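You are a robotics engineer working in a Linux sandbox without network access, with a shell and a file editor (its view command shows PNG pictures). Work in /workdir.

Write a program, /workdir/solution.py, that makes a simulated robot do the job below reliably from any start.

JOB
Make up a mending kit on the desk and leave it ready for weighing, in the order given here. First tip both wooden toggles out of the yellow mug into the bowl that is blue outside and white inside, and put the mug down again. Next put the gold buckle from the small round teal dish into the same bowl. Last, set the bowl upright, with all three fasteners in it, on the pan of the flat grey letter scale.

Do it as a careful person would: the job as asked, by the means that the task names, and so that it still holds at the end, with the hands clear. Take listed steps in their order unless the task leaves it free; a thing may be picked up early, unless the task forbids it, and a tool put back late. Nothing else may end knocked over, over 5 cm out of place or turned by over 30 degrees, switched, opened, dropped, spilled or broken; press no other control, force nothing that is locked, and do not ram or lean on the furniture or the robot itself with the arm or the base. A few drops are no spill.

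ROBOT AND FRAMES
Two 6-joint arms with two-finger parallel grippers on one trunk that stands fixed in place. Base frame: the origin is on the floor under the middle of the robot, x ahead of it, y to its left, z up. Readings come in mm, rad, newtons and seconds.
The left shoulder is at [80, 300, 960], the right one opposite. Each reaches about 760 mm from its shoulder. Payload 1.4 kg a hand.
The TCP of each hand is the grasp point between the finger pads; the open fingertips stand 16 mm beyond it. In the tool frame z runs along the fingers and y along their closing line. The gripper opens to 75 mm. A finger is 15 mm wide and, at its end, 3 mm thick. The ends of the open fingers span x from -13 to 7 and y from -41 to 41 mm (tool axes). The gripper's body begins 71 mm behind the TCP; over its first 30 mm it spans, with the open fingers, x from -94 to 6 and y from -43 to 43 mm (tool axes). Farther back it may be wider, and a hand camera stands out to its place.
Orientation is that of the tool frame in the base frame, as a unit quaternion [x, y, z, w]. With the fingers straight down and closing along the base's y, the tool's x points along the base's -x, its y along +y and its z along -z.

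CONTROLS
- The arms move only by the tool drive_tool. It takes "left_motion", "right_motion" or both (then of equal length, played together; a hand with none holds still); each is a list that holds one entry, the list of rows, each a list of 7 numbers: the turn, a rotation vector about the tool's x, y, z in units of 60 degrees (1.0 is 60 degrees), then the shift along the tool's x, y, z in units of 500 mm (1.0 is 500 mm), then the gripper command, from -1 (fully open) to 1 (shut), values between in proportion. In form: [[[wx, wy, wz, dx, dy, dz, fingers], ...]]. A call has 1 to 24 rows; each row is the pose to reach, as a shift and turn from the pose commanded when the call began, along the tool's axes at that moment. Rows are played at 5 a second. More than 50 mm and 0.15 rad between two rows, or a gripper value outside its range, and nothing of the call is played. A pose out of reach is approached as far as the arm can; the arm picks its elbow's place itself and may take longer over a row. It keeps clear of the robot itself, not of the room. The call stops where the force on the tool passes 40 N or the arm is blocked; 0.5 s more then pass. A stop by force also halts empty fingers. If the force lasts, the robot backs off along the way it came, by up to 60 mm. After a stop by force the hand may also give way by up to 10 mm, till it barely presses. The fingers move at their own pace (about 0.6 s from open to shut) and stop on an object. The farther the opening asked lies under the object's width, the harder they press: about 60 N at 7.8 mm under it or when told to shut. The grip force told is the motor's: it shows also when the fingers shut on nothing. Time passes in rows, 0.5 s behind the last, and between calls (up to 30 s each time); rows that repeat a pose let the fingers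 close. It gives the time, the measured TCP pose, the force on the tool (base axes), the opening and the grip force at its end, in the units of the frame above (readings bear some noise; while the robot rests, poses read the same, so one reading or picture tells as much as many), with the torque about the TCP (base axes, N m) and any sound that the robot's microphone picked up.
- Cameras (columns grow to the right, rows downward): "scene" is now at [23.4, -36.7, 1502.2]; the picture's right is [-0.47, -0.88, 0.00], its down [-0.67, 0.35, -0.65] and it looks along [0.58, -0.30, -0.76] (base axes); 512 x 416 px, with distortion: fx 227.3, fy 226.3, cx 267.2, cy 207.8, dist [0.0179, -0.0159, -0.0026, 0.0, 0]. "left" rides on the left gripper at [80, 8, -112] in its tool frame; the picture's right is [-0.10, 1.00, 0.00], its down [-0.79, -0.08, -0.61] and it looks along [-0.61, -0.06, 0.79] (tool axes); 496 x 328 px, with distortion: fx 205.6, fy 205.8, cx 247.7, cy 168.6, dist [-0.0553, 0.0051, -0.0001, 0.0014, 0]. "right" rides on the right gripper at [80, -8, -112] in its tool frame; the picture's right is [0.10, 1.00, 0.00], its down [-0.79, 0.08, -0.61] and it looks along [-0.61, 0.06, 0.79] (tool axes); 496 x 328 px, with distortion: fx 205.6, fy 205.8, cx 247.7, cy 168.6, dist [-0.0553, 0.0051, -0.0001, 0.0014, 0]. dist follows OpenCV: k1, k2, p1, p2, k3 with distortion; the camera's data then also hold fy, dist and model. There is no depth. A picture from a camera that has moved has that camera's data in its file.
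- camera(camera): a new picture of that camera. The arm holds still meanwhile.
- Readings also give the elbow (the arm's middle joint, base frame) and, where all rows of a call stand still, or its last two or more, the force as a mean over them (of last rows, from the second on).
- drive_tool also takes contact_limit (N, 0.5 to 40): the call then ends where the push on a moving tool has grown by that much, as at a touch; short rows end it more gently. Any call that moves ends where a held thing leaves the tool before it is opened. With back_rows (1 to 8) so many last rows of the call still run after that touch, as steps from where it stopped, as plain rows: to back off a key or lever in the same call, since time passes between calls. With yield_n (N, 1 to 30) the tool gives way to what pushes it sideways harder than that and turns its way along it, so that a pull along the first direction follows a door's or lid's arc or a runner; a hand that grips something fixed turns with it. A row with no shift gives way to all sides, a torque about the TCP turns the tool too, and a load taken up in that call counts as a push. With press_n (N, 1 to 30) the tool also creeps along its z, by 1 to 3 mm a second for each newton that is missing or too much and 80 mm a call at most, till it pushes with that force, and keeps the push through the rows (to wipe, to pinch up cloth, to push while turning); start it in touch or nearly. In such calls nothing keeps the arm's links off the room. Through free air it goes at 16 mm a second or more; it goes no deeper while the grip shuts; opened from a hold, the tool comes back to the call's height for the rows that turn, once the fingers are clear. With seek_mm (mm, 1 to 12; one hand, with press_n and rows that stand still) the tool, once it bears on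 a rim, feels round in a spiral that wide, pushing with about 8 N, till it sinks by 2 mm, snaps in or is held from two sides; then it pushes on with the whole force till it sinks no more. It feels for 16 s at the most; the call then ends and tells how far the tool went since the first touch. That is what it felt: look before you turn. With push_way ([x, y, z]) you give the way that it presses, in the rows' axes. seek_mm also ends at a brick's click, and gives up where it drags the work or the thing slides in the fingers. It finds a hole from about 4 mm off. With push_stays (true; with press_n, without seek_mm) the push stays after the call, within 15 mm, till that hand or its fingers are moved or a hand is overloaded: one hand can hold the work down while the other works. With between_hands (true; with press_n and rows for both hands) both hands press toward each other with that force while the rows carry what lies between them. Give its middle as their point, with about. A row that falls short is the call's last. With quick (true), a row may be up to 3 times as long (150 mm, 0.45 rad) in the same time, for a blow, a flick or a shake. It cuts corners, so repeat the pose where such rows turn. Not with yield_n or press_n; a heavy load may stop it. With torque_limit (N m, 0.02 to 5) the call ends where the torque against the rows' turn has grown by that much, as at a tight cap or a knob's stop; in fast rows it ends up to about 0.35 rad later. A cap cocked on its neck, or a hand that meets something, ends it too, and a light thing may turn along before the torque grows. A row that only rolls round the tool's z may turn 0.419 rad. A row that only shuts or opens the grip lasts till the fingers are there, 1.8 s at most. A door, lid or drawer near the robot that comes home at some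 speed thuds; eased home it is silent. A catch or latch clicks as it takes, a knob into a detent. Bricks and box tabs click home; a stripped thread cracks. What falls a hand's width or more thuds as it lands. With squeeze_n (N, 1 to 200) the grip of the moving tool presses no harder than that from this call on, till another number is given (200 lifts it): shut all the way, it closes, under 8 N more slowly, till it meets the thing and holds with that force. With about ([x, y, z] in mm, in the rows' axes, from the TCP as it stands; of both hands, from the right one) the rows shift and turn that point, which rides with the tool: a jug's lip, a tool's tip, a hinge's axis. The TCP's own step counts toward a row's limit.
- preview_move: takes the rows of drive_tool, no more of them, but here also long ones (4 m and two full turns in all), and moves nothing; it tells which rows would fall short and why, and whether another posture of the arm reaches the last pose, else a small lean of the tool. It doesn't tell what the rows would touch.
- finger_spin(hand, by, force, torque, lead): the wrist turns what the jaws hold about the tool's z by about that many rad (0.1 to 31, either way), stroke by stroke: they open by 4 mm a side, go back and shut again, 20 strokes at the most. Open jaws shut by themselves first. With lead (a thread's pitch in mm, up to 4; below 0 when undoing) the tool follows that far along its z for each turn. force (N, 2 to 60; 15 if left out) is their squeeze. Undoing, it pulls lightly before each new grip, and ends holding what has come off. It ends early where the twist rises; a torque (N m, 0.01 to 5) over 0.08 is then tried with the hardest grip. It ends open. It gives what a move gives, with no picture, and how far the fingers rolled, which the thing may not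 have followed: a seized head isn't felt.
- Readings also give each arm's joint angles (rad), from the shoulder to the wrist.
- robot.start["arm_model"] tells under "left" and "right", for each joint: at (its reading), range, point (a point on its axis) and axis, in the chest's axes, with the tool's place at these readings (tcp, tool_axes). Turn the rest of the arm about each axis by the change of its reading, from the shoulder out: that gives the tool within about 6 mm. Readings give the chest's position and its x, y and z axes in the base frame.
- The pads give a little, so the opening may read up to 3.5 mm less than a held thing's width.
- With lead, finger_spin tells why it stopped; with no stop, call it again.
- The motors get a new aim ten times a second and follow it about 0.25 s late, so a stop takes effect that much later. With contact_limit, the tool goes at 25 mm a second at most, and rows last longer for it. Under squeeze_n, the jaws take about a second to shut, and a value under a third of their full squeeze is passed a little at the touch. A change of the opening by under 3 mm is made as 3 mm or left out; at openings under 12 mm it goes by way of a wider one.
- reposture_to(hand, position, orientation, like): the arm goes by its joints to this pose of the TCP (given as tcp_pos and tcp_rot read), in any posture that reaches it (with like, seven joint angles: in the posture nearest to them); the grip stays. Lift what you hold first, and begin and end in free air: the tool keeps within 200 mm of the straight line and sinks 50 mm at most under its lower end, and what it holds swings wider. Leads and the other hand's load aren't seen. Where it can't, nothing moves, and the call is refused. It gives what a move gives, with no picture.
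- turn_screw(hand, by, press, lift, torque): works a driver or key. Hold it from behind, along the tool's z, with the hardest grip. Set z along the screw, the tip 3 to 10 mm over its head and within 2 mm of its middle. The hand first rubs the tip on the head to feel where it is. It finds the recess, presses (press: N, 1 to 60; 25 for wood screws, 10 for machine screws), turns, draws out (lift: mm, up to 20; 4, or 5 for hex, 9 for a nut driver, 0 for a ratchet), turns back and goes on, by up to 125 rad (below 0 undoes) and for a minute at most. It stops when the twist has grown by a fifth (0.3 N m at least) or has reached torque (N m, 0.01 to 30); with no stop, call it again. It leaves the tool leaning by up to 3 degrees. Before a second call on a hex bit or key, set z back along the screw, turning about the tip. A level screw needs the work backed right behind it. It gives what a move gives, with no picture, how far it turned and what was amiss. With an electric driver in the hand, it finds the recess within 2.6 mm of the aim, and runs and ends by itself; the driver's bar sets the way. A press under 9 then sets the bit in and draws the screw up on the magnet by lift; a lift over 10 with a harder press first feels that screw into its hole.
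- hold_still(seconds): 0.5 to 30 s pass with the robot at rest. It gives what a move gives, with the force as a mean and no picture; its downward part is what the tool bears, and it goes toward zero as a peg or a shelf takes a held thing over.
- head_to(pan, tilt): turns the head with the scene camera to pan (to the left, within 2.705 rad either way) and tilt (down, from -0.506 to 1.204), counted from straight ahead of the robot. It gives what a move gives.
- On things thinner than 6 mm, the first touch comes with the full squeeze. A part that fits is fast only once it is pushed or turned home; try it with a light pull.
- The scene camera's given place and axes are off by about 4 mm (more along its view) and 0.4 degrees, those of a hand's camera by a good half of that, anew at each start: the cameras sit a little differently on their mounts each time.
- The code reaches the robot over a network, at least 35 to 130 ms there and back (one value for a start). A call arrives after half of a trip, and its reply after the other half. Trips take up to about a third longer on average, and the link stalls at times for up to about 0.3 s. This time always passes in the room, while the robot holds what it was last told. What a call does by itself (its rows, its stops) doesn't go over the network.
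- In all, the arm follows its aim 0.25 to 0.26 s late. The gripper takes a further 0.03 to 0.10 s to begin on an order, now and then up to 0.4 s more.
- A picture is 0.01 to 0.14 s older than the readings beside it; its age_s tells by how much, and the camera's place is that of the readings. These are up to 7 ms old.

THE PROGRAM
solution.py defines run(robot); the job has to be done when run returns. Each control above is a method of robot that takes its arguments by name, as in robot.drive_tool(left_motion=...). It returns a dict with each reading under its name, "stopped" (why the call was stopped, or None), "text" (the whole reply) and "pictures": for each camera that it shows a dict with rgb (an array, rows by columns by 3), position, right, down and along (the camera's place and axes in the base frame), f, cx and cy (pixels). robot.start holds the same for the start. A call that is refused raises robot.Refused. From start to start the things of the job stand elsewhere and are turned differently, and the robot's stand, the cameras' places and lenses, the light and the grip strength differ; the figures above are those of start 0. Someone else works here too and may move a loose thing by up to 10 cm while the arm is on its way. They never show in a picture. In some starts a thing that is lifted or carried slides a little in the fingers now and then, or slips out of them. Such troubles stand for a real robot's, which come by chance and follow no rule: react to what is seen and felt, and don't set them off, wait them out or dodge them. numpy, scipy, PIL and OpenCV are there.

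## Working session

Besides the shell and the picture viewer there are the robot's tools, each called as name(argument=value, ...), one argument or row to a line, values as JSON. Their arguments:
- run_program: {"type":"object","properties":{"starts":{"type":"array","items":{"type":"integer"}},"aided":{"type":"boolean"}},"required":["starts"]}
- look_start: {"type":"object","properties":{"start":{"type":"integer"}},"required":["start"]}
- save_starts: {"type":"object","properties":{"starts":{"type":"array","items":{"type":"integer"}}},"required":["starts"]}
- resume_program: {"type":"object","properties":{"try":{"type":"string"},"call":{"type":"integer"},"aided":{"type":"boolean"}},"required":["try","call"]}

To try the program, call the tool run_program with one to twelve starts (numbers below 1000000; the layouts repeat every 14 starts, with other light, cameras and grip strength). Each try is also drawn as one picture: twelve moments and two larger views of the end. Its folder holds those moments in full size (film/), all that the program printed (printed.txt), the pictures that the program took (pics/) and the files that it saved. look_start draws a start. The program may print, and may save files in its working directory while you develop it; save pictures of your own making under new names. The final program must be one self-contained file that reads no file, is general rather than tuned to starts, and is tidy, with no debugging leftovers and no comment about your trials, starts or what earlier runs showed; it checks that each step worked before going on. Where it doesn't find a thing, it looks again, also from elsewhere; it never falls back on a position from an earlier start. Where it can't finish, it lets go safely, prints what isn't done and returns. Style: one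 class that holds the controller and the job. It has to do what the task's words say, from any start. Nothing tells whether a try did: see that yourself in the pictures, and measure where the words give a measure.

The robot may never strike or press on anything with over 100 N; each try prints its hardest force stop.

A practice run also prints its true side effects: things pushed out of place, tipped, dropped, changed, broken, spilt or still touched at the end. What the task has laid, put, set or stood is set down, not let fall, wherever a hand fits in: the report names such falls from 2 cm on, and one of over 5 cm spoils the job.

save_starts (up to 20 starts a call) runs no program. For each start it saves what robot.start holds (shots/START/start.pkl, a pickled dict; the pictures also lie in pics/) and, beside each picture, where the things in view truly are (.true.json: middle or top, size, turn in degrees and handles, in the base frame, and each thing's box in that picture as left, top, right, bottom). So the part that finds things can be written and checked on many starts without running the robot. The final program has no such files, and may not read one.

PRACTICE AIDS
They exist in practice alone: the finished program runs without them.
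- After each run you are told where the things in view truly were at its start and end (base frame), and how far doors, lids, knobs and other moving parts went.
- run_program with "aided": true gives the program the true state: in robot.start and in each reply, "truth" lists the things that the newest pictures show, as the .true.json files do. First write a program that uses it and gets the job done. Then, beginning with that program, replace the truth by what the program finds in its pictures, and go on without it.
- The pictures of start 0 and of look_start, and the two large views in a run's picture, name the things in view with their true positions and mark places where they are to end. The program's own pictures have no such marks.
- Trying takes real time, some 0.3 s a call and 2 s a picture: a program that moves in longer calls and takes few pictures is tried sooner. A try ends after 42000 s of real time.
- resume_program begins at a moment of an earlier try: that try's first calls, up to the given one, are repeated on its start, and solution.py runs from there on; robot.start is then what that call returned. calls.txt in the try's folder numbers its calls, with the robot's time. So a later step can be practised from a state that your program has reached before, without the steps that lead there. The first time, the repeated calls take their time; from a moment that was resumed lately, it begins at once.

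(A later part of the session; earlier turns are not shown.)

```bash
cd /workdir && cat src/c_see.py
```

```text
    # ------------------------------------------------------------------ seeing

    def camera_pose(self, view, estimate=None):
        error = (self.estimate if estimate is None else estimate)[SLOTS[view['name']]]
        if view['name'] == 'scene':
            return view['given'] @ nudged(error)
        return tool_at(view['name'], view['joints'] + error) @ view['mount']

    def pixels(self, view, points):
        return project(view, self.camera_pose(view), points)

    def take_view(self, name):
        """A new picture, with its colours and with the pixels that the robot leaves free."""
        view = dict(self.robot.camera(camera=name)['pictures'][name], name=name)
        view.update(colour_layers(view['rgb']))
        axes = np.stack([view['right'], view['down'], view['along']], 1)
        view['given'] = pose_from(Rotation.from_matrix(axes), view['position'])
        if name != 'scene':
            view['joints'] = self.read_joints(name)
            view['mount'] = np.linalg.solve(self.read_tool(name), view['given'])
        view['free'] = np.ones(view['light'].shape, np.float32)
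        for hand in HANDS:
            for part in self.robot_parts(hand, own=hand == name):
                if carried(np.linalg.inv(view['given']), part)[:, 2].min() > 5:
                    paint(view['free'], self.pixels(view, part), 0)
        view['open'] = view['free'].copy()
        for hand in HANDS:
            if self.held[hand]:
                self.cover(view, view['free'], self.held[hand][0], self.held_pose(hand))
        return view

    def robot_parts(self, hand, own):
        """Convex clouds of points round an arm's parts; only the gripper for its own camera."""
        *frames, tool = arm_frames(hand, self.joints(hand))
        inner, spare = self.width(hand) / 2, 2 if own else 8
        finger = np.array([(x, inner + y, z) for x, z, thick in
                           ((7 + spare, 16 + spare, 4), (-13 - spare, 16 + spare, 4),
                            (6 + spare, -52, 20), (6 + spare, -75, 20), (-94 - spare, -68, 20))
                           for y in (-spare, thick + spare)])
        body = np.stack(combinations((8, -96), (-48, 48), (-62, -101)), 1)
        parts = [carried(tool, part) for part in (finger, finger * (1, -1, 1), body)]
        if own:
            return parts
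        ball = np.vstack([ring(1, 0, 12), ring(0.7, 0.7, 8), ring(0.7, -0.7, 8), [(0, 0, 1)]])
        shoulder, elbow, wrist, swing = (frame[:3, 3] for frame in frames[1:5])
        palm, lens = carried(tool, np.array([(-44, 0, -100), HAND_CAMERA]))
        fore = carried(frames[2], np.array([(-60., 0, 0)]))[0]
        rods = ((shoulder, elbow, 55), (elbow, fore, 62), (fore, wrist, 45), (wrist, swing, 48),
                (swing, palm, 46), (palm, lens, 24))
        return parts + [np.vstack([a + radius * ball, b + radius * ball]) for a, b, radius in rods]

    def holder(self, name):
        return next((hand for hand, load in self.held.items() if load and load[0] == name), None)

    def held_pose(self, hand):
        return self.tool(hand) @ self.held[hand][1]

    def grasp(self, hand):
        """The tool's pose in the frame of the thing that it holds."""
        return np.linalg.inv(self.held[hand][1])

    def cover(self, view, mask, name, pose):
        """Strike from a mask what a thing hides."""
        points = outline(name)
        points = carried(pose, points + 0.1 * (points - points.mean(0)))
        paint(mask, self.pixels(view, points), 0)

    def from_above(self, view, layers, middle, height, half, step):
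        """Layers of a picture, resampled on a level square; and the places of its cells."""
        x, y = stencil(half, step)
        places = np.stack([middle[0] + x, middle[1] + y, np.full(x.shape, height)], -1)
        pixels = self.pixels(view, places)
        return [sample(layer, pixels) for layer in layers], places

    def search_area(self, name, everywhere):
        """Middle and radius of the area in which a thing is looked for."""
        if everywhere or name not in self.things:
            return np.array([450., 0.]), 620.
        return self.things[name][:2, 3], 150.

    def guesses(self, view, name, everywhere):
        """Places where a round thing may stand: where it was, and where its colours show."""
        radius, height = RIMS[name]
        known = [self.things[name][:3, 3]] if name in self.things else []
        yield from known
        inner = view[INNER_COLOURS[name]]
        outer = view['wood'] if name == 'dish' else 1 - inner
        middle, reach = self.search_area(name, everywhere)
        (inner, outer, yellow, free), places = self.from_above(
            view, (inner, outer, view['yellow'], view['free']), middle,
            (known[0][2] if known else DESK) + height, reach + 100, 4)
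        distance = np.hypot(*stencil(1.6 * radius, 4)) / radius
        score = (share(inner, free, (distance > 0.45) & (distance < 0.88))
                 * share(outer, free, (distance > 1.1) & (distance < 1.3)))
        if name == 'mug':
            score *= ramp(share(yellow, free, (distance > 1) & (distance < 1.6)), 0.01, 0.07)
        score[np.linalg.norm(places[..., :2] - middle, axis=-1) > reach] = 0
        for _ in range(4):
            place = places[peak(score)]
            if score.max() > 0.3 and elevation(view['given'][:3, 3] - place) > rad(22):
                yield place - (0, 0, height)
            score[np.linalg.norm(places - place, axis=-1) < radius] = 0

    def edges_beside(self, view, colour, pixels, reach):
        """For each pixel of a closed line round a colour, the edge beside it: its pixel, its
        normal, whether there is one, and whether one could have been seen."""
        along = np.roll(pixels, -1, 0) - np.roll(pixels, 1, 0)
        normals = along[:, ::-1] * (1, -1) / (np.linalg.norm(along, axis=1)[:, None] + 1e-9)
        normals *= np.sign(((pixels - pixels.mean(0)) * normals).sum())
        steps = np.arange(-reach - 2.5, reach + 2.6, 0.5)
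        lines = pixels[:, None] + steps[:, None] * normals[:, None]
        rgb, light, blue, inside, free = (sample(view[layer], lines)
                                          for layer in ('smooth', 'light', 'blue', colour, 'free'))
        slope = np.linalg.norm(rgb[:, 6:-4] - rgb[:, 4:-6], axis=2)
        free = np.minimum(free[:, :-10], free[:, 10:]) > 0.99
        goes_on = np.minimum(inside[:, 8:-2], inside[:, 10:])
        if colour in ('plain', 'navy'):
            strength = light if colour == 'plain' else 2 * blue - light
            goes_on *= ramp(strength[:, 10:] - strength[:, :-10], -0.6, -0.15)
        fitting = slope * free * inside[:, 1:-9] * (1 - goes_on)
        row, best = np.arange(len(pixels)), np.clip(fitting.argmax(1), 1, slope.shape[1] - 2)
        before, top, after = (slope[row, best + i] for i in (-1, 0, 1))
        between = (before - after) / np.minimum(2 * (before - 2 * top + after), -1e-6)
        edges = pixels + (steps[5:-5][best] + np.clip(between, -1, 1) / 2)[:, None] * normals
        found = (fitting[row, best] > 5) & (fitting.argmax(1) == best)
        return edges, normals, found, free[:, free.shape[1] // 2]

    def fit_lines(self, view, colours, expected, start, covariance, active):
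        """Adjust a Gaussian estimate till the closed lines that it expects lie on edges.

        expected maps the estimate to one array of pixels for each line. The estimate ends with
        one spare number for each line, by which it may appear too wide. Gives the new estimate,
        its covariance, and the share of each line that the picture bears out.
        """
        values, known = start.copy(), np.linalg.inv(covariance)
        nudges = np.eye(len(start))[active] * 1e-4
        size = expected(start).std(1).max()
        for reach in np.minimum((28, 16, 8, 4, 3), max(0.8 * size, 6)):
            edges, normals, found, visible = map(np.array, zip(*(
                self.edges_beside(view, colour, pixels, reach)
                for colour, pixels in zip(colours, expected(values)))))
            if found.sum() < 12:
                return start, covariance, np.zeros(len(colours))

            def misses(guess):
                return ((expected(guess) - edges) * normals).sum(-1) + guess[-len(colours):, None]

            for _ in range(3):
                miss = misses(values)[found]
                slopes = np.stack([misses(values + nudge)[found] - miss for nudge in nudges]) / 1e-4
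                weighted = slopes / (1 + (miss * 5 / reach) ** 2) / max(reach / 6, 1) ** 2
                information, pull = known.copy(), known @ (values - start)
                information[np.ix_(active, active)] += weighted @ slopes.T
                pull[active] += weighted @ miss
                values = values - np.linalg.solve(information, pull)
        hits = (found & (np.abs(misses(values)) < 1.2)).sum(1)
        likely = (values - start) @ known @ (values - start) < 70
        return values, np.linalg.inv(information), likely * hits / np.maximum(visible.sum(1), 34)

    def look(self, camera, everywhere=False):
        """Take a picture and bring the things' places and the camera's error up to date.
        The view's 'seen' names the things that it shows."""
        view = self.take_view(camera)
        if camera != 'scene':
            change = np.linalg.norm(view['joints'] - self.looked_from[camera])
            drift = OFFSET_SPREAD * (0.15 + 0.3 * min(change, 1))
            self.covariance[SLOTS[camera], SLOTS[camera]] += drift ** 2
            self.looked_from[camera] = view['joints']
        standing = [name for name in RIMS if not self.holder(name)]
        standing.sort(key=lambda name: np.linalg.norm(
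            self.estimate[SLOTS[name]] - view['given'][:2, 3]) / RIMS[name][0])
        view['seen'] = {name for name in standing if any(
            self.measure(view, name, guess) for guess in self.guesses(view, name, everywhere))}
        for name in self.things.keys() & standing:
            way = self.estimate[SLOTS[name]] - self.things[name][:2, 3]
            self.things[name] = shift(*way, 0) @ self.things[name]
        if camera == 'scene' and self.find_scale(view, everywhere):
            view['seen'].add('scale')
        if 'dish' in self.things and self.buckle_in_dish is not None:
            self.things['buckle'] = self.things['dish'] @ self.buckle_in_dish
        return view

    def shows(self, view, name):
        if name == 'buckle':
            return view['name'] != 'scene' and self.find_buckle(view)
        return name in view['seen']

    def hides(self, view, name):
        """Whether the robot and its load hide most of a thing's place."""
        around = carried(self.things[name], ring(*RIMS.get(name, (90., 0.))))
        return sample(view['free'], self.pixels(view, around)[None]).mean() < 0.55

    def measure(self, view, name, guess):
        """Fit a round thing near a guessed place. If the picture bears it out, take it into
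        the estimate, either as standing where it was or as having been moved."""
        lines = lines_of(name, self.camera_pose(view)[:3, 3] - guess)
        if not lines:
            return False
        size, points = len(self.estimate), np.array(list(lines.values()))
        fresh = size + np.arange(2)
        start = np.r_[self.estimate, guess[:2], np.zeros(len(lines))]
        covariance = np.diag(np.r_[np.zeros(size), 30., 30., [0.4] * len(lines)] ** 2)
        covariance[:size, :size] = self.covariance

        def expected(values):
            return project(view, self.camera_pose(view, values), points + (*values[fresh], guess[2]))

        active = np.r_[SLOTS[view['name']], size:len(start)]
        values, covariance, shown = self.fit_lines(view, lines, expected, start, covariance, active)
        gap = np.eye(len(values))[fresh] - np.eye(len(values))[SLOTS[name]]
        weight = np.linalg.inv(gap @ covariance @ gap.T + 2. * np.eye(2))
        nearby = name in self.things and np.linalg.norm(gap @ values) < 25
        unmoved = name in self.things and gap @ values @ weight @ gap @ values < 14
        if shown.max() < (0.55 if nearby and unmoved else 0.7):
            return False
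        place = shift(*values[fresh], guess[2])
        camera = np.linalg.solve(place, self.camera_pose(view, values))
        if name == 'bowl' and not (nearby or self.looks_like_bowl(view, camera)):
            return False
        if name == 'mug':
            matches = self.mug_matches(view, camera)
            view['mugness'] = matches.max()
            if matches.max() < (0.35 if nearby else 0.55):
                return False
            trust = 1. if 'plain' in lines else 0.1
            kept = 1 - trust * (0.3 if nearby else 1)
            self.handle_signs = trust * matches + kept * self.handle_signs
            place = place @ turn(2, YAWS[self.handle_signs.argmax()])
        if unmoved:
            gain = covariance @ gap.T @ weight
            values, covariance = values - gain @ gap @ values, covariance - gain @ gap @ covariance
        keep = np.arange(size)
        keep[SLOTS[name]] = fresh
        self.estimate = values[keep]
        self.covariance = (covariance + covariance.T)[np.ix_(keep, keep)] / 2
        self.things[name] = place
        return True

    def note_place(self, name, pose, doubt):
        """Record where a round thing should be now, give or take so many mm."""
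        slot = SLOTS[name]
        self.things[name] = shift(*pose[:3, 3]) @ turn(2, bearing_of(pose[:, 0]))
        self.estimate[slot] = pose[:2, 3]
        self.covariance[slot, :] = self.covariance[:, slot] = 0
        self.covariance[slot, slot] = doubt ** 2
        if name == 'mug':
            self.handle_signs = 0.3 / doubt * np.cos(YAWS - bearing_of(pose[:, 0]))

    def looks_like_bowl(self, view, camera):
        """Whether a rim, seen from a camera pose in its own frame, is darker or bluer just
        outside than inside."""
        toward = turn(2, bearing_of(camera[:, 3]) + rad(np.arange(-60, 61, 5)))
        near, far = (project(view, camera, carried(toward, np.array(points))) for points in (
            [(74., 0, 63), (72, 0, 57), (70, 0, 51)], [(-70., 0, 58), (-64, 0, 44)]))
        colours = [sample(view['smooth'], pixels)[sample(view['free'], pixels) > 0.99]
                   for pixels in (near, far)]
        if min(map(len, colours)) < 8:
            return False
        red, green, blue = np.log((np.median(colours[0], 0) + 6) / (np.median(colours[1], 0) + 6))
        view['bowlcol'] = blue - red, green
        return blue - red > 0.1 or green < -0.25

    def mug_matches(self, view, camera):
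        """For each of YAWS, the overlap of the picture's yellow with that of a mug so turned,
        seen from a camera pose in the unturned mug's frame."""
        around = project(view, camera, np.vstack([ring(90, -5), ring(90, 105)]))
        near, body, mouth = np.zeros((3, *view['yellow'].shape), np.float32)
        paint(near, around, 1)
        paint(body, project(view, camera, wall_line('mug', camera[:3, 3])), 1)
        paint(mouth, project(view, camera, ring(*RIMS['mug'])), float(camera[2, 3] > MUG_HEIGHT))
        left, top, width, height = cv2.boundingRect(near.astype(np.uint8))
        yellow, near, body, mouth = (image[top:top + height, left:left + width] for image in
                                     (view['yellow'], near * view['free'], body, mouth))
        bar = np.array([(x, y, z) for x, z in ((4, 0), (-4, 0), (0, 4), (0, -4)) for y in (-7, 7)])
        knots = np.insert(HANDLE, 1, 0, axis=1)[:, None] + bar
        pieces = np.concatenate([knots[1:], knots[:-1]], axis=1)
        matches = []
        for handle in project(view, camera, carried(turn(2, YAWS)[:, None], pieces)) - (left, top):
            shape = body.copy()
            for piece in handle:
                paint(shape, piece, 1)
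            shape *= (1 - mouth) * near
            both = (shape * yellow).sum()
            matches.append(both / (shape.sum() + (yellow * near).sum() - both + 1))
        return np.array(matches)

    def gauge(self, hand):
        """Measure how a held vessel sits in the fingers, if the hand's camera can tell."""
        name, in_tool = self.held[hand]
        if name not in WALLS:
            return
        view = self.take_view(hand)
        view['free'] = view['open']
        guesses = [shift(*-sunk * self.tool(hand)[2, :3]) @ in_tool for sunk in (0, 12, 24)]
        for _ in range(2):
            guesses, shown = zip(*(self.fit_in_tool(view, name, guess) for guess in guesses))
        if max(shown) > 0.5:
            self.held[hand] = name, guesses[np.argmax(shown)]

    def fit_in_tool(self, view, name, guess):
        lines = lines_of(name, np.linalg.solve(guess, view['mount'])[:3, 3])
        points = carried(guess, np.array(list(lines.values())))
        spread = np.r_[8., 3, 8, 0.1, 0.25, 0.1, [0.4] * len(lines)]

        def expected(values):
            return project(view, view['mount'], carried(nudged(values[:6]), points))

        values, _, shown = self.fit_lines(view, lines, expected, 0 * spread, np.diag(spread ** 2),
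                                          np.arange(len(spread)))
        return nudged(values[:6]) @ guess, shown.mean()

    def beside_vessels(self, view):
        """The pixels that the robot, the mug and the bowl leave free."""
        free = view['free'].copy()
        for name in ('mug', 'bowl'):
            if name in self.things and not self.holder(name):
                self.cover(view, free, name, self.things[name])
        return free

    def find_scale(self, view, everywhere):
        """Look for the grey slab on the wood. Its pose's x points away from its display."""
        free, known = self.beside_vessels(view), self.things.get('scale')
        (middle, reach), yaws = self.search_area('scale', everywhere), rad(np.arange(0, 180, 10))
        for step in (8., 3.):
            (grey, wood, seen), places = self.from_above(
                view, (view['plain'], view['wood'], free), middle, DESK + SCALE_HEIGHT * 0.7,
                reach + 160, step)
            scores = []
            for yaw in yaws:
                out = beyond(SCALE_SIZE, *stencil(170, step, yaw))
                score = (share(grey, seen, (out < 0) & (out > -22))
                         * share(wood, seen, (out > 4) & (out < 26)))
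                score[np.linalg.norm(places[..., :2] - middle[:2], axis=-1) > reach] = 0
                scores.append((score.max(), places[peak(score)], yaw))
            likeness, middle, yaw = max(scores, key=lambda entry: entry[0])
            reach, yaws = 20, yaw + rad(np.arange(-8, 9, 2))
        view['scale'] = likeness
        unmoved = known is not None and np.linalg.norm(known[:2, 3] - middle[:2]) < 20
        if likeness < (0.58 if unmoved else 0.7):
            return False
        scale = shift(*middle[:2], DESK + SCALE_HEIGHT) @ turn(2, yaw)
        evidence = [self.panel_contrast(view, free, scale @ turn(2, way)) for way in (0, np.pi)]
        if known is not None:
            evidence[int(known[:3, 0] @ scale[:3, 0] < 0)] += 0.08
        self.things['scale'] = scale @ turn(2, np.pi * np.argmax(evidence))
        return True

    def panel_contrast(self, view, free, scale):
        """How uneven the scale's top is where this pose would put its display and button."""
        x, y = np.mgrid[-97:-76:2, -64:34:2]
        pixels = self.pixels(view, carried(scale, np.stack([x, y, 0 * x], -1).astype(float)))
        light, seen = sample(view['light'], pixels), sample(free, pixels) > 0.99
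        if seen.mean() < 0.5:
            return 0.06
        return float(np.std(light[seen]))

    def find_buckle(self, view):
        """Look for the buckle in the dish and, failing that, round its last place."""
        last, dish = self.things['buckle'], self.things['dish']
        areas = [(dish[:3, 3] + (0, 0, DISH_FLOOR), 42)] * ('dish' in view['seen'])
        for middle, half in areas + [((*last[:2, 3], self.ground(last)), 150)]:
            pose = self.match_buckle(view, middle, half)
            if pose is not None:
                pose = self.things['buckle'] = pose @ turn(2, np.pi * (pose[:, 0] @ last[:, 0] < 0))
                in_dish = middle[2] == dish[2, 3] + DISH_FLOOR
                self.buckle_in_dish = np.linalg.solve(dish, pose) if in_dish else None
                return True
        return False

    def ground(self, pose):
        """The height of the desk or the scale under a pose."""
        over_scale = 'scale' in self.things and np.all(
            np.abs(np.linalg.solve(self.things['scale'], pose)[:2, 3]) < np.array(SCALE_SIZE) / 2)
        return DESK + SCALE_HEIGHT * over_scale

    def match_buckle(self, view, middle, half):
        """The pose of the gold frame lying level with a point, x along its length, or None."""
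        free, foot, yaws = self.beside_vessels(view), middle[2], rad(np.arange(0, 180, 9))
        for step in (1.3, 0.7):
            (gold, seen), places = self.from_above(
                view, (view['gold'], free), middle, foot + 3, half + 25, step)
            seen, scores = (seen > 0.99).astype(np.float32), []
            for yaw in yaws:
                along, across = stencil(25, step, yaw)
                out = beyond(BUCKLE_SIZE, along, across)
                bars, area = (out < 0) & ((out > -2.8) | (np.abs(along) < 1.3)), out < 5
                bars = cv2.GaussianBlur(bars.astype(np.float32), (0, 0), 1 / step)
                mean, square = (share(gold ** power, seen, area, 1e-3) for power in (1, 2))
                spread = np.sqrt(np.maximum(square - mean ** 2, 0) + 0.04 ** 2)
                score = (share(gold, seen, bars, 1e-3) - mean) / spread
                score *= share(seen, np.ones_like(seen), area) > 0.7
                score *= np.linalg.norm(places[..., :2] - middle[:2], axis=-1) < half
                scores.append((score.max() * bars[area].mean() / bars[area].std(),
                               places[peak(score)], yaw))
            likeness, middle, yaw = max(scores, key=lambda entry: entry[0])
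            half, yaws = 4, yaw + rad(np.arange(-8, 9, 2))
        view['buckle'] = likeness
        return shift(*middle[:2], foot) @ turn(2, yaw) if likeness > 0.5 else None

    def bowl_contents(self, view):
        """How many toggles show in the bowl, and whether the buckle does, by their colours."""
        bowl, (radius, height) = self.things['bowl'], RIMS['bowl']
        inside = np.zeros_like(view['free'])
        paint(inside, self.pixels(view, carried(bowl, ring(radius - 5, height))), 1)
        (red, blue, inside), places = self.from_above(
            view, (view['red'], view['blue'], inside * view['free']), bowl[:2, 3],
            bowl[2, 3] + BOWL_FLOOR + 8, 60, 1)
        inside = (inside > 0.99) & (np.linalg.norm(places[..., :2] - bowl[:2, 3], axis=-1) < 60)
        if not inside.any():
            return 0, False
        red, blue = (layer[inside] - np.median(layer[inside]) for layer in (red, blue))
        golden = (-blue - 1.2 * red > 0.09) & (blue < -0.18)
        brown = (red > max(0.55 * red.max(), 0.12)) & ~golden
        view['areas'] = int(brown.sum()), int(golden.sum())
        return round(brown.sum() / TOGGLE_AREA), golden.sum() > 0.2 * BUCKLE_AREA
```

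```bash
cd /workdir && sed -n 1,60p runs/033_start186/log.txt | cut -c1-220; cat replay.py | head -40
```

```text
#1 look scene: bowl[-0. 10.] dish[-0. 10.] mug[-4. 13.]+7deg scale[-1. 12.] (scale 0.87) (mugness 0.86)
PICK mug t 0.0
#6 look left: mug[17.  9.]+3deg (mugness 0.92)
#7 settle left [-0.4 -0.1 -3.6] -> [1.4 0.  2.6] in 4 tcp [667. 342. 887.]
#12 look scene: bowl[16.  6.] dish[14.  6.] mug[17.  8.]+5deg scale[18. 11.] (scale 0.78) (mugness 0.86)
#13 look left: mug[16.  8.]+5deg (mugness 0.97)
#15 fingers left 46 -> 45.9 err [ 0.6 -0.6 -4.9] -> [ 0.9 -0.3 -4. ] F [4.2, 0.6, -2.0]
#16 settle left [ 0.4 -1.4  3.6] -> [1.5 0.9 1.4] in 3 tcp [701. 324. 841.]
#20 look left: mug[16.  7.]+5deg (mugness 0.95)
#21 settle left [-0.3  1.  -2.1] -> [-0.3  1.  -2.1] in 0 tcp [699. 324. 838.]
#22 fingers left 0 -> 11.9 err [-0.3  1.  -2.1] -> [-0.1 -0.8 -2.1] F [2.5, 0.1, 0.0]
  INHAND #23 mug tilt-off 15 loc [ 18. -69.  24.] w 6.6
#24 GAUGE [ 1.  0. -5.] [-0. 16.  2.] tcp at [-35.  15.  82.] [0.84] tilt 15 true 16
LET GO 24
  INHAND #25 mug tilt-off 1 loc [ 18. -69.  24.] w 6.6
#25 fingers left 0 -> 6.6 err [ -2.5  -0.9 -11. ] -> [ -2.5  -0.9 -11. ] F [-1.2, 0.0, -5.7]
  MOVED #28 mug [ 9.  2. -4.] tcp-to-it 71
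#28 fingers left 17 -> 16.8 err [-0.9 -0.7  0.1] -> [ 0.  -0.7  0.1] F [-1.5, -0.9, 0.6]
#29 fingers left 46 -> 45.5 err [ 0.  -0.7  0.1] -> [ 1.  -0.7  1. ] F [-0.9, -0.2, -0.3]
#34 look scene: bowl[17.  2.] dish[14.  2.] mug[18.  4.]+3deg scale[15.  5.] (scale 0.74) (mugness 0.83)
#38 look left: bowl[16.  1.] mug[18.  4.]+3deg (mugness 0.88)
  contents (0, 0) (0, np.False_)
#40 look left: bowl[16.  2.] mug[17.  4.]+3deg (mugness 0.94)
  contents (0, 0) (0, np.False_)
#42 look left: bowl[15.  2.] mug[20.  5.]+3deg (mugness 0.94)
  contents (0, 0) (0, np.False_)
PICK mug t 59.9
#44 look left: mug[23.  5.]+3deg (mugness 0.89)
#45 settle left [-0.8 -1.7 -2.7] -> [-0.5  0.6 -1.7] in 1 tcp [668. 331. 883.]
#47 look scene: bowl[17.  2.] dish[14.  2.] scale[20.  5.] (scale 0.68)
#48 look left: mug[22.  5.]+3deg (mugness 0.96)
#50 fingers left 46 -> 45.5 err [-0.3  1.3 -1.8] -> [-1.   1.3 -2.5] F [5.9, -0.5, -0.1]
#51 settle left [0.6 2.4 4.4] -> [-0.2  0.9  0.1] in 1 tcp [707. 324. 840.]
#53 look left: mug[20.  4.]+3deg (mugness 0.95)
#54 settle left [-0.3  1.1 -2.9] -> [-1.  -0.1 -2. ] in 3 tcp [704. 322. 838.]
#58 fingers left 0 -> 11.6 err [-1.  -0.1 -2. ] -> [-0.2 -2.9 -1. ] F [2.8, 0.5, 1.1]
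  INHAND #59 mug tilt-off 13 loc [ 25. -63.  19.] w 6.9
#60 GAUGE [ 1.  0. -4.] [ 0. 12.  1.] tcp at [-34.  16.  82.] [0.86] tilt 12 true 13
LET GO 60
  INHAND #61 mug tilt-off 1 loc [ 25. -63.  19.] w 6.9
#61 fingers left 0 -> 6.9 err [-0.6 -2.7 -4.6] -> [-0.6 -2.7 -4.6] F [-1.5, -0.3, -5.5]
  MOVED #64 mug [ 8.  3. -5.] tcp-to-it 69
#64 fingers left 17 -> 16.8 err [-2.  -0.5 -2.7] -> [-1.4  0.1 -2.4] F [-0.6, -0.3, -0.3]
#65 fingers left 46 -> 45.9 err [-1.4  0.1 -2.4] -> [-1.6  0.2 -2.8] F [2.5, 0.8, -0.2]
#70 look scene: bowl[18.  0.] dish[15.  0.] mug[19.  3.]+3deg scale[15.  3.] (scale 0.74) (mugness 0.82)
#74 look left: bowl[18. -0.] mug[20.  4.]+3deg (mugness 0.90)
  contents (0, 0) (0, np.False_)
#76 look left: bowl[19.  0.] mug[19.  4.]+3deg (mugness 0.95)
  contents (0, 0) (0, np.False_)
#78 look left: bowl[17. -0.] mug[22.  4.]+3deg (mugness 0.94)
  contents (0, 0) (0, np.False_)
PICK mug t 112.7
#80 look left: mug[20.  4.]+3deg (mugness 0.92)
LET GO 80
#81 fingers left 75 -> 74.9 err [ 0.9 -2.1  2.5] -> [ 0.9 -2.1  2.6] F [-6.7, 1.1, -1.2]
#82 fingers left 75 -> 74.9 err [ 0.9 -2.1  2.6] -> [ 0.9 -2.1  2.6] F [-7.7, 0.7, -0.9]
#88 look scene: bowl[18.  0.] dish[15. -0.] mug[20.  3.]+3deg scale[18.  1.] (scale 0.82) (mugness 0.81)
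#92 look left: bowl[17.  1.] mug[20.  3.]+1deg (mugness 0.90)
  contents (0, 0) (0, np.False_)
#94 look left: bowl[18.  1.] mug[19.  3.]+1deg (mugness 0.95)
import sys,pickle,time,numpy as np,cv2,types,glob
exec(''.join(open(f'/workdir/src/{f}.py').read() for f in('a_head','b_motion','c_see','d_plan','e_job')))
np.set_printoptions(precision=2,suppress=True,linewidth=200)
_fl=MendingKit.fit_lines
def _fit(self,view,*a):
    r=_fl(self,view,*a);view['fit']=r[2].round(2);return r
MendingKit.fit_lines=_fit
def views(run):
    return pickle.load(open(glob.glob(f'/workdir/runs/{run}*/views.pkl')[0],'rb'))
def restore(e):
    n,cam,ev,state,pic,tr=e
    k=MendingKit.__new__(MendingKit);k.__dict__.update(pickle.loads(state))
    k.__dict__.setdefault('handle_signs',np.zeros(180))
    k.__dict__.setdefault('buckle_in_dish',shift(0,0,4))
    k.__dict__.setdefault('looked_from',dict(k.home));k.__dict__.setdefault('mishaps',dict.fromkeys(HANDS,0))
    k.robot=types.SimpleNamespace(camera=lambda camera:{'pictures':{camera:pic}})
    return k
def draw(k,v,n=''):
    im=(v['rgb'][:,:,::-1]*(.6+.4*v['free'][...,None])).astype(np.uint8).copy()
    T=dict(k.things)
    for h in HANDS:
        if k.held[h]:T[k.held[h][0]]=k.held_pose(h)
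    for name,p in T.items():
        pts=ring(*RIMS[name],36) if name in RIMS else np.array([(x,y,0) for x in np.linspace(-110,110,12) for y in(-85,85)]+[(x,y,0) for y in np.linspace(-85,85,10) for x in(-110,110)]) if name=='scale' else np.array([(x,y,3) for x in(-16,16) for y in(-12,12)])
        for q in k.pixels(v,carried(p,pts)):cv2.circle(im,tuple(int(round(a)) for a in q),1,(0,255,0) if name in v.get('seen',[]) else (0,0,255),-1)
    cv2.putText(im,str(n),(4,16),0,.5,(0,255,255),1)
    return cv2.copyMakeBorder(im,0,416-im.shape[0],0,512-im.shape[1],cv2.BORDER_CONSTANT)
def grid(ims,cols=3):
    ims=ims+[ims[0]*0]*(-len(ims)%cols)
    cv2.imwrite('/workdir/v/a.png',np.vstack([np.hstack(ims[i:i+cols]) for i in range(0,len(ims),cols)]))
if __name__=='__main__':
    ims=[]
    for arg in sys.argv[1:]:
        run,ns=arg.split(':')
        for e in views(run):
            if str(e[0]) in ns.split(','):
                k=restore(e);v=k.look(e[1],e[2]);print(run,e[0],v['seen']);ims.append(draw(k,v,f'{run} {e[0]}'))
    grid(ims)
```

```bash
cd /workdir && ls runs/033_start186 runs/033_start186/pics | head -70; grep -h "fingers left 0\|fingers right 0\|INHAND.*mug\|GAUGE" runs/*_start{4,116,130,144,158,172,167}/log.txt | cut -c1-150 | head -60
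```

```text
runs/033_start186:
calls.txt
film
film.png
log.pkl
log.txt
pics
printed.txt
solution.py
views.pkl

runs/033_start186/pics:
000_left.json
000_left.png
000_right.json
000_right.png
000_scene.json
000_scene.png
001_scene.json
001_scene.png
007_left.json
007_left.png
014_scene.json
014_scene.png
015_left.json
015_left.png
023_left.json
023_left.png
028_left.json
028_left.png
040_scene.json
040_scene.png
045_left.json
045_left.png
047_left.json
047_left.png
050_left.json
050_left.png
052_left.json
052_left.png
056_scene.json
056_scene.png
057_left.json
057_left.png
063_left.json
063_left.png
071_left.json
071_left.png
084_scene.json
084_scene.png
089_left.json
089_left.png
091_left.json
091_left.png
094_left.json
094_left.png
096_left.json
096_left.png
106_scene.json
106_scene.png
110_left.json
110_left.png
113_left.json
113_left.png
115_left.json
115_left.png
118_left.json
118_left.png
127_scene.json
127_scene.png
#17 fingers left 0 -> 9.5 err [2.5 0.5 3.2] -> [ 2.  -2.6  2.9] F [0.6, 0.1, 3.2]
#49 fingers left 0 -> 23.2 err [ 3.7 -1.3 10.7] -> [ 1.   1.  10.4] F [-2.5, -1.3, 16.3]
#66 fingers left 0 -> 11.7 err [ 0.  -1.5  1. ] -> [ 1.2 -0.9 -0.5] F [3.5, 0.8, 2.5]
#16 fingers left 0 -> 11.3 err [1.9 1.1 0.5] -> [ 2.4 -0.5  1.3] F [-2.9, -0.5, 0.1]
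  INHAND #17 mug tilt-off -0 loc [ 37. -60.   9.] w 11.1
#18 GAUGE [-1. -4.  0.] [-4.  0. -4.] tcp at [-28.  18.  81.] (array([48]), array([57]), np.float64(0.15874952186929525)) tilt 1 true 0
#22 GAUGE [1. 0. 0.] [-2.  1. -1.] tcp at [-28.  18.  80.] (array([46]), array([58]), np.float64(0.03671201002974842)) tilt 59 true 59
  INHAND #28 mug tilt-off 5 loc [ 34. -60.  13.] w 9.2
#29 GAUGE [ 1.  1. -4.] [0. 5. 0.] tcp at [-31.  14.  82.] (array([51]), array([59]), np.float64(0.0428074122965825)) tilt 5 true 5
  INHAND #30 mug tilt-off 0 loc [ 34. -60.  14.] w 9.2
#49 fingers left 0 -> 23.1 err [ 0.3 -0.5 10.6] -> [ 0.8  0.9 10.2] F [-2.3, 0.2, 17.7]
#73 fingers left 0 -> 12.6 err [ 1.3 -0.5  0.9] -> [ 0.5 -1.4 -1.2] F [-0.7, 0.0, 1.0]
#75 GAUGE [-0. -1.  0.] [-1. -2.  0.] tcp at [-15.  67.  52.] (array([50]), array([50]), np.float64(0.00016188841939429756)) tilt 3 true 2
#78 GAUGE [0. 1. 0.] [ 0.  1. -0.] tcp at [-16.  68.  51.] (array([48]), array([47]), np.float64(0.07242712738331475)) tilt 1 true 2
#20 fingers left 0 -> 11.6 err [ 1.1  0.8 -0.8] -> [ 0.9 -0.6 -1. ] F [1.5, 0.4, -0.2]
  INHAND #21 mug tilt-off -0 loc [ 35. -56.   7.] w 11.6
#22 GAUGE [ 1. -6.  0.] [-4.  0. -3.] tcp at [-27.  15.  79.] [0.86] tilt 1 true 0
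  INHAND #23 mug tilt-off -16 loc [78. 13. 66.] w 0.0
#24 fingers left 0 -> 0.0 err [0. 0. 0.] -> [0.  0.  0.1] F [0.3, 0.2, -0.4]
#52 fingers left 0 -> 10.6 err [1.3 1.1 0.3] -> [ 1.4 -1.1  1. ] F [-2.4, -0.5, 1.8]
  INHAND #53 mug tilt-off 1 loc [ 36. -49.  10.] w 10.6
#54 GAUGE [ 0. -5. -1.] [-2.  1. -2.] tcp at [-28.  15.  80.] [0.88] tilt 2 true 1
#59 GAUGE [ 0. -0.  0.] [-2.  1. -1.] tcp at [-28.  15.  80.] [0.84] tilt 59 true 59
#68 GAUGE [ 1.  0. -1.] [-2.  1. -2.] tcp at [-29.  14.  80.] [0.86] tilt 4 true 6
#88 fingers left 0 -> 23.1 err [-1.8 -1.  10.5] -> [ 0.6 -0.8 10.6] F [-2.0, -1.5, 18.9]
#113 fingers left 0 -> 12.5 err [ 0.9 -0.7  1.1] -> [ 0.9 -1.1  0.8] F [-0.2, 0.9, 2.3]
#115 GAUGE [ 2.  0. -4.] [ 0. -3.  1.] tcp at [-18.  69.  56.] [1.04] tilt 4 true 4
#119 GAUGE [-2. -1.  1.] [ 0. -2. -0.] tcp at [-17.  68.  55.] [0.94] tilt 2 true 3
#15 fingers left 0 -> 9.9 err [0.8 0.7 1.6] -> [ 0.5 -1.9  2.2] F [-3.7, -0.4, 2.9]
  INHAND #16 mug tilt-off 3 loc [ 32. -57.  21.] w 7.9
#17 GAUGE [-1. -4. -6.] [ 1.  3. -1.] tcp at [-31.  13.  84.] [0.88] tilt 2 true 4
  INHAND #21 mug tilt-off -3 loc [ 25. -30.  26.] w 7.9
#24 GAUGE [-0.  0.  2.] [-1.  2. -2.] tcp at [-30.  14.  83.] [0.9] tilt 58 true 57
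#33 GAUGE [ 1. -1. -3.] [-0. -1.  0.] tcp at [-31.  12.  84.] [0.88] tilt 1 true 0
#53 fingers left 0 -> 23.1 err [-0.1  1.1 10.6] -> [ 1.8  4.6 10.1] F [-1.5, -2.7, 8.5]
#75 fingers left 0 -> 13.2 err [-0.   0.7  1.3] -> [-1.1 -1.3  0.3] F [-5.2, 0.0, 1.8]
#77 GAUGE [ 4.  0. -2.] [ 4. -3.  3.] tcp at [-20.  68.  54.] [1.02] tilt 5 true 6
#81 GAUGE [-0. -0.  1.] [ 1.  1. -0.] tcp at [-20.  68.  53.] [0.87] tilt 1 true 2
#26 fingers left 0 -> 11.1 err [-0.3 -0.5 -1.2] -> [-0.6 -1.8 -0.4] F [3.1, 0.8, 0.8]
  INHAND #27 mug tilt-off -0 loc [ 34. -57.   8.] w 11.1
#28 GAUGE [ 0. -2.  3.] [-3.  1. -2.] tcp at [-30.  20.  78.] [0.88] tilt 1 true 0
#33 GAUGE [ 1. -0.  0.] [-1.  1. -1.] tcp at [-30.  19.  78.] [0.79] tilt 59 true 59
#41 GAUGE [ 1.  1. -2.] [-0. -1. -1.] tcp at [-31.  18.  78.] [0.86] tilt 1 true 1
#61 fingers left 0 -> 23.1 err [-0.3  0.3 10. ] -> [ 1.8  3.  10.1] F [-1.3, -2.3, 9.9]
#83 fingers left 0 -> 12.0 err [ 0.1 -0.6  1.9] -> [-0.3  0.4  0.4] F [-2.0, 0.7, 1.2]
#85 GAUGE [ 2.  4. -5.] [-2. -1. -0.] tcp at [-19.  73.  56.] [0.94] tilt 3 true 2
#88 GAUGE [-1. -1.  3.] [1. 1. 0.] tcp at [-18.  71.  54.] [0.96] tilt 1 true 2
#21 fingers left 0 -> 10.9 err [ 0.8  0.3 -0.1] -> [-1.1 -1.8  0.1] F [2.6, 0.9, 0.3]
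  INHAND #22 mug tilt-off -0 loc [ 38. -54.   5.] w 10.6
#23 GAUGE [-2. -6.  4.] [-3.  2. -3.] tcp at [-25.  20.  79.] [0.77] tilt 1 true 1
  INHAND #28 mug tilt-off -25 loc [427. 170. 807.] w 45.2
  INHAND #29 mug tilt-off -35 loc [425. 170. 822.] w 0.0
#29 fingers left 0 -> 0.0 err [0. 0. 0.] -> [-1.  -1.2  2.5] F [0.3, 0.9, 0.1]
#16 fingers left 0 -> 11.0 err [ 0.8 -0.3  1.1] -> [-0.4 -3.   2.2] F [-3.9, 3.0, 2.0]
  INHAND #17 mug tilt-off 1 loc [ 43. -50.   5.] w 10.8
#18 GAUGE [-5. -2.  5.] [ 1.  1. -1.] tcp at [-30. -20.  81.] [0.73] tilt 2 true 1
#23 GAUGE [-0. -1. -0.] [1. 1. 2.] tcp at [-29. -19.  81.] [0.82] tilt 58 true 55
  INHAND #24 mug tilt-off -11 loc [ 40. -41.  17.] w 8.2
  INHAND #26 mug tilt-off -19 loc [ 31. -48.  32.] w 6.5
  INHAND #29 mug tilt-off 16 loc [ 33. -56.  20.] w 6.3
```

```bash
cd /workdir && sed -n 1,32p runs/033_start181/log.txt | cut -c1-250; cat runs/033_start181/printed.txt | head -20; cat dev/tail.py | head -120
```

```text
#1 look scene: bowl[-1. -7.] dish[ 0. -9.] mug[ 1. -5.]+3deg scale[ 1. -5.] (scale 0.91) (mugness 0.83)
PICK mug t 0.0
#4 look left: bowl[-1.  0.] mug[-1.  1.]-1deg (mugness 0.93)
#5 settle left [ 0.9  0.2 -4.1] -> [ 0.1  0.2 -0.6] in 1 tcp [ 374. -144.  866.]
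#7 look scene: bowl[-1.  0.] scale[1. 0.] (scale 0.92) (mugness 0.00)
#8 look left: bowl[-2.  0.] mug[-2.  1.]-1deg (mugness 0.94)
#10 fingers left 46 -> 46.1 err [ 0.7 -0.9  0.5] -> [ 0.3 -0.5  0.1] F [1.8, -2.4, -1.3]
#11 settle left [-0.5 -1.1  3.4] -> [ 0.8 -0.2  1.6] in 1 tcp [ 413. -147.  823.]
#13 look left: bowl[-3. -0.] mug[-2.  2.]-1deg (mugness 0.94)
#14 settle left [-0.  -2.   1.8] -> [1.2 0.4 0.1] in 1 tcp [ 413. -145.  821.]
#16 fingers left 0 -> 13.7 err [1.2 0.4 0.1] -> [ 0.6  1.  -0.3] F [-2.1, 4.2, 0.5]
  INHAND #17 mug tilt-off -0 loc [-17.  -1.  48.] w 13.7
#18 GAUGE [ 2. -0. -0.] [-0. -2.  0.] tcp at [67.  0. 60.] [0.96] tilt 2 true 0
#18 settle left [ 2.3  2.1 -2.4] -> [ 2.3  2.1 -2.4] in 0 tcp [ 414. -144.  844.]
  offsets left [ 0.2  1.1  0.1 -1.2 -1.7 -0.1] lean 52 w 13.7
#20 look scene: scale[-4. -3.] (scale 0.78)
  STOP 21 clock: 29.5 | left_tcp_pos: [439.7, -33.1, 964.5] | left_tcp_rot: [-0.455, 0.877, -0.144, 0.049] | left_wrist_force: [0.3, 0.1, 0.2] | left_wrist_torque: [0.01, -0.01, 0.01] | left_gripper_width: 0.0 | left_grasp_force: 41.8 | left_joint an
  SOUND 21 heard: thud
  INHAND #21 mug tilt-off -49 loc [153. 446. 759.] w 0.0
LET GO 21
  INHAND #22 mug tilt-off -57 loc [156. 443. 767.] w 0.0
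#22 fingers left 0 -> 0.0 err [0. 0. 0.] -> [0. 0. 0.] F [0.3, -1.0, -0.3]
#27 look scene: bowl[-3.  0.] dish[-1. -1.] scale[-1.  0.] (scale 0.93)
#28 look left: bowl[-4.  3.] dish[-1.  3.]
#29 look right: bowl[-4.  2.]
#31 look scene: bowl[-5.  1.] dish[-3.  3.] scale[-4.  0.] (scale 0.92)
#33 look scene: bowl[-2.  2.] dish[-2.  2.] scale[-1.  3.] (scale 0.92)
#35 look scene: bowl[-2.  1.] dish[-2.  1.] scale[1. 0.] (scale 0.85)
#37 look scene: bowl[-2.  2.] scale[1. 5.] (scale 0.86)
#41 look scene: bowl[-2.  3.] dish[-2.  2.] scale[-1.  3.] (scale 0.92)
#42 look left: bowl[-2.  2.] dish[-1.  3.]
#47 look scene: bowl[-2.  3.] dish[-1.  3.] scale[1. 5.] (scale 0.93)
Trouble: the left arm stopped: stopped in row 11 (left hand): the held thing left the tool; the commanded pose is now the measured one
Trouble: the mug does not show from close by
Trouble: the mug does not show from close by
Trouble: the mug does not show from close by
Trouble: the mug does not show from close by
Trouble: the mug does not show from close by
Not done: tip both toggles into the bowl; put the buckle into the bowl; set the bowl on the scale


# ---- dev logging
import pickle as _pk, traceback as _tb, time as _time
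np.set_printoptions(precision=1, suppress=True, linewidth=200)
_log, _txt = [], []
def _say(*a): _txt.append(' '.join(str(x) for x in a))
class _Spy:
    def __init__(s, r): s._r = r; s.start = r.start; s.Refused = r.Refused; s.n = 0; s.truth = r.start.get('truth'); s.pics = 0
    def __getattr__(s, name):
        f = getattr(s._r, name)
        def call(**kw):
            s.n += 1
            out = f(**kw)
            if name == 'camera': s.truth = out.get('truth')
            if out.get('stopped'): _say('  STOP', s.n, out['text'][:400].replace('\n', ' | '))
            for l in out['text'].splitlines():
                if 'sound' in l or 'heard' in l or 'microphone' in l: _say('  SOUND', s.n, l)
            _log.append((name, kw, {k: v for k, v in out.items() if k != 'pictures'}))
            return out
        return call
_N = {'mug': 'mug', 'bowl': 'cereal bowl', 'dish': 'trinket dish', 'buckle': 'belt buckle', 'scale': 'letter scale pan'}
_views = []; _KEYS = ('rgb', 'position', 'right', 'down', 'along', 'f', 'fy', 'cx', 'cy', 'dist')
class _Dev(MendingKit):
    def look(self, camera, everywhere=False):
        state = self._state()
        v = MendingKit.look(self, camera, everywhere)
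        _views.append((self.robot.n, camera, everywhere, state, {k: v[k] for k in ('rgb', 'position', 'right', 'down', 'along', 'f', 'fy', 'cx', 'cy', 'dist') if k in v}, self.robot.truth))
        o = f'#{self.robot.n} look {camera}:'
        T = {t['name']: t for t in self.robot.truth or []}
        for n in sorted(v['seen']):
            p = self.pan() if n == 'scale' else self.things[n][:3, 3]
            t = T.get(_N[n])
            if t is None: o += f' {n}@{p[:2].round()}'; continue
            c = np.array((t.get('centre') or t['top'])[:2], float)
            y = rad(t.get('yaw', 0))
            if n == 'mug': c -= 19 * np.array([np.cos(y), np.sin(y)])
            o += f' {n}{(p[:2] - c).round()}'
            if n in ('mug', 'buckle'): o += '%+.0fdeg' % np.degrees(wrapped(bearing_of(self.things[n][:, 0]) - y))
        for k in ('scale', 'buckle', 'mugness'):
            if k in v: o += f' ({k} {v[k]:.2f})'
        _say(o)
        return v
    def bowl_contents(self, view):
        r = MendingKit.bowl_contents(self, view)
        _say('  contents', view.get('areas'), r); return r
    def find_buckle(self, view):
        r = MendingKit.find_buckle(self, view); _say('  buckle', r, '%.2f' % view['buckle'], self.things['buckle'][:3, 3].round()); return r
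    def fit_lines(self, view, *a):
        r = MendingKit.fit_lines(self, view, *a); view['fit'] = r[2].round(2).tolist(); return r
    def take_view(self, name):
        self._v = v = MendingKit.take_view(self, name); return v
    def gauge(self, hand):
        if self.held[hand][0] == 'buckle': return
        state = self._state(); a = self.grasp(hand); MendingKit.gauge(self, hand); v = self._v
        _views.append((self.robot.n, hand, 'gauge', state, {k: v[k] for k in _KEYS if k in v}, self.robot.truth))
        d = np.linalg.solve(a, self.grasp(hand)); T = {t['name']: t for t in self.robot.truth or []}
        _say(f'#{self.robot.n} GAUGE', d[:3, 3].round(), np.degrees(rotation_vector(d)).round(), 'tcp at', self.grasp(hand)[:3, 3].round(), v.get('fit'), 'tilt %.0f true %s' % (np.degrees(np.arccos(min(self.held_pose(hand)[2, 2], 1))), T.get(_N[self.held[hand][0]], {}).get('tilt')))
    def _state(self): return _pk.dumps({k: v for k, v in self.__dict__.items() if k not in ('robot', '_v')})
    def settle(self, hand, tolerance=2.5):
        e0 = (self.tool(hand) - self.aimed_tool(hand))[:3, 3]; n = self.robot.n
        MendingKit.settle(self, hand, tolerance)
        _say(f'#{n} settle {hand} {e0} -> {(self.tool(hand) - self.aimed_tool(hand))[:3, 3]} in {self.robot.n - n} tcp {self.tool(hand)[:3, 3].round()}')
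    def fingers(self, hand, opening, pause=3, **o):
        e0 = (self.tool(hand) - self.aimed_tool(hand))[:3, 3]
        MendingKit.fingers(self, hand, opening, pause, **o)
        _say(f"#{self.robot.n} fingers {hand} {opening:.0f} -> {self.width(hand)} err {e0} -> {(self.tool(hand) - self.aimed_tool(hand))[:3, 3]} F {self.reading.get(hand + '_wrist_force')}")
    def pick_up(self, name, plan):
        _say('PICK', name, 't', self.reading['clock']); h = MendingKit.pick_up(self, name, plan)
        _say('  offsets', h, np.degrees(self.offsets(h)), 'lean %.0f' % np.degrees(np.arccos(-self.tool(h)[2, 2])), 'w', self.width(h)); return h
    def send(self, hand, commands, **o):
        try: MendingKit.send(self, hand, commands, **o)
        finally: self.track(hand)
    _last = None; _where = {}
    def track(self, hand):
        T = {t['name']: t for t in self.reading.get('truth') or []}
        name = self.held[hand][0] if self.held[hand] else None
        for n in ('mug', 'bowl', 'dish', 'buckle', 'scale'):
            t = T.get(_N[n])
            if t is None: continue
            c = np.array(t.get('centre') or t['top'], float)
            if n == name: self._where.pop(n, None); continue
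            if n in self._where and np.linalg.norm(c - self._where[n]) > 6 and not (n == 'buckle' and name == 'bowl'):
                _say(f'  MOVED #{self.robot.n} {n} {c - self._where[n]} tcp-to-it {np.linalg.norm(self.tool(hand)[:3, 3] - c):.0f}')
            self._where[n] = c
        if name is None or _N[name] not in T: self._last = None if name is None else self._last; return
        t = T[_N[name]]; P = self.held_pose(hand)
        loc = np.linalg.solve(self.tool(hand), np.r_[np.array(t['centre']) + (self.things['bowl'][:3, 3] - np.array(T['cereal bowl']['centre']) if 0 else 0), 1])[:3]
        d = t.get('tilt', 0) - np.degrees(np.arccos(np.clip(P[2, 2], -1, 1)))
        if self._last is None or abs(d - self._last) > 4: _say(f'  INHAND #{self.robot.n} {name} tilt-off {d:.0f} loc {loc.round()} w {self.width(hand)}')
        self._last = d
    def let_go(self):
        _say('LET GO', self.robot.n); MendingKit.let_go(self)
def run(robot):
    k = _Dev(_Spy(robot))
    try: k.run()
    except Exception: print(_tb.format_exc()[-900:])
    finally:
        _say('END t', k.reading['clock'], 'calls', k.robot.n)
        open('log.txt', 'w').write('\n'.join(_txt) + '\n'); _pk.dump(_log, open('log.pkl', 'wb')); _pk.dump(_views, open('views.pkl', 'wb'))
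```

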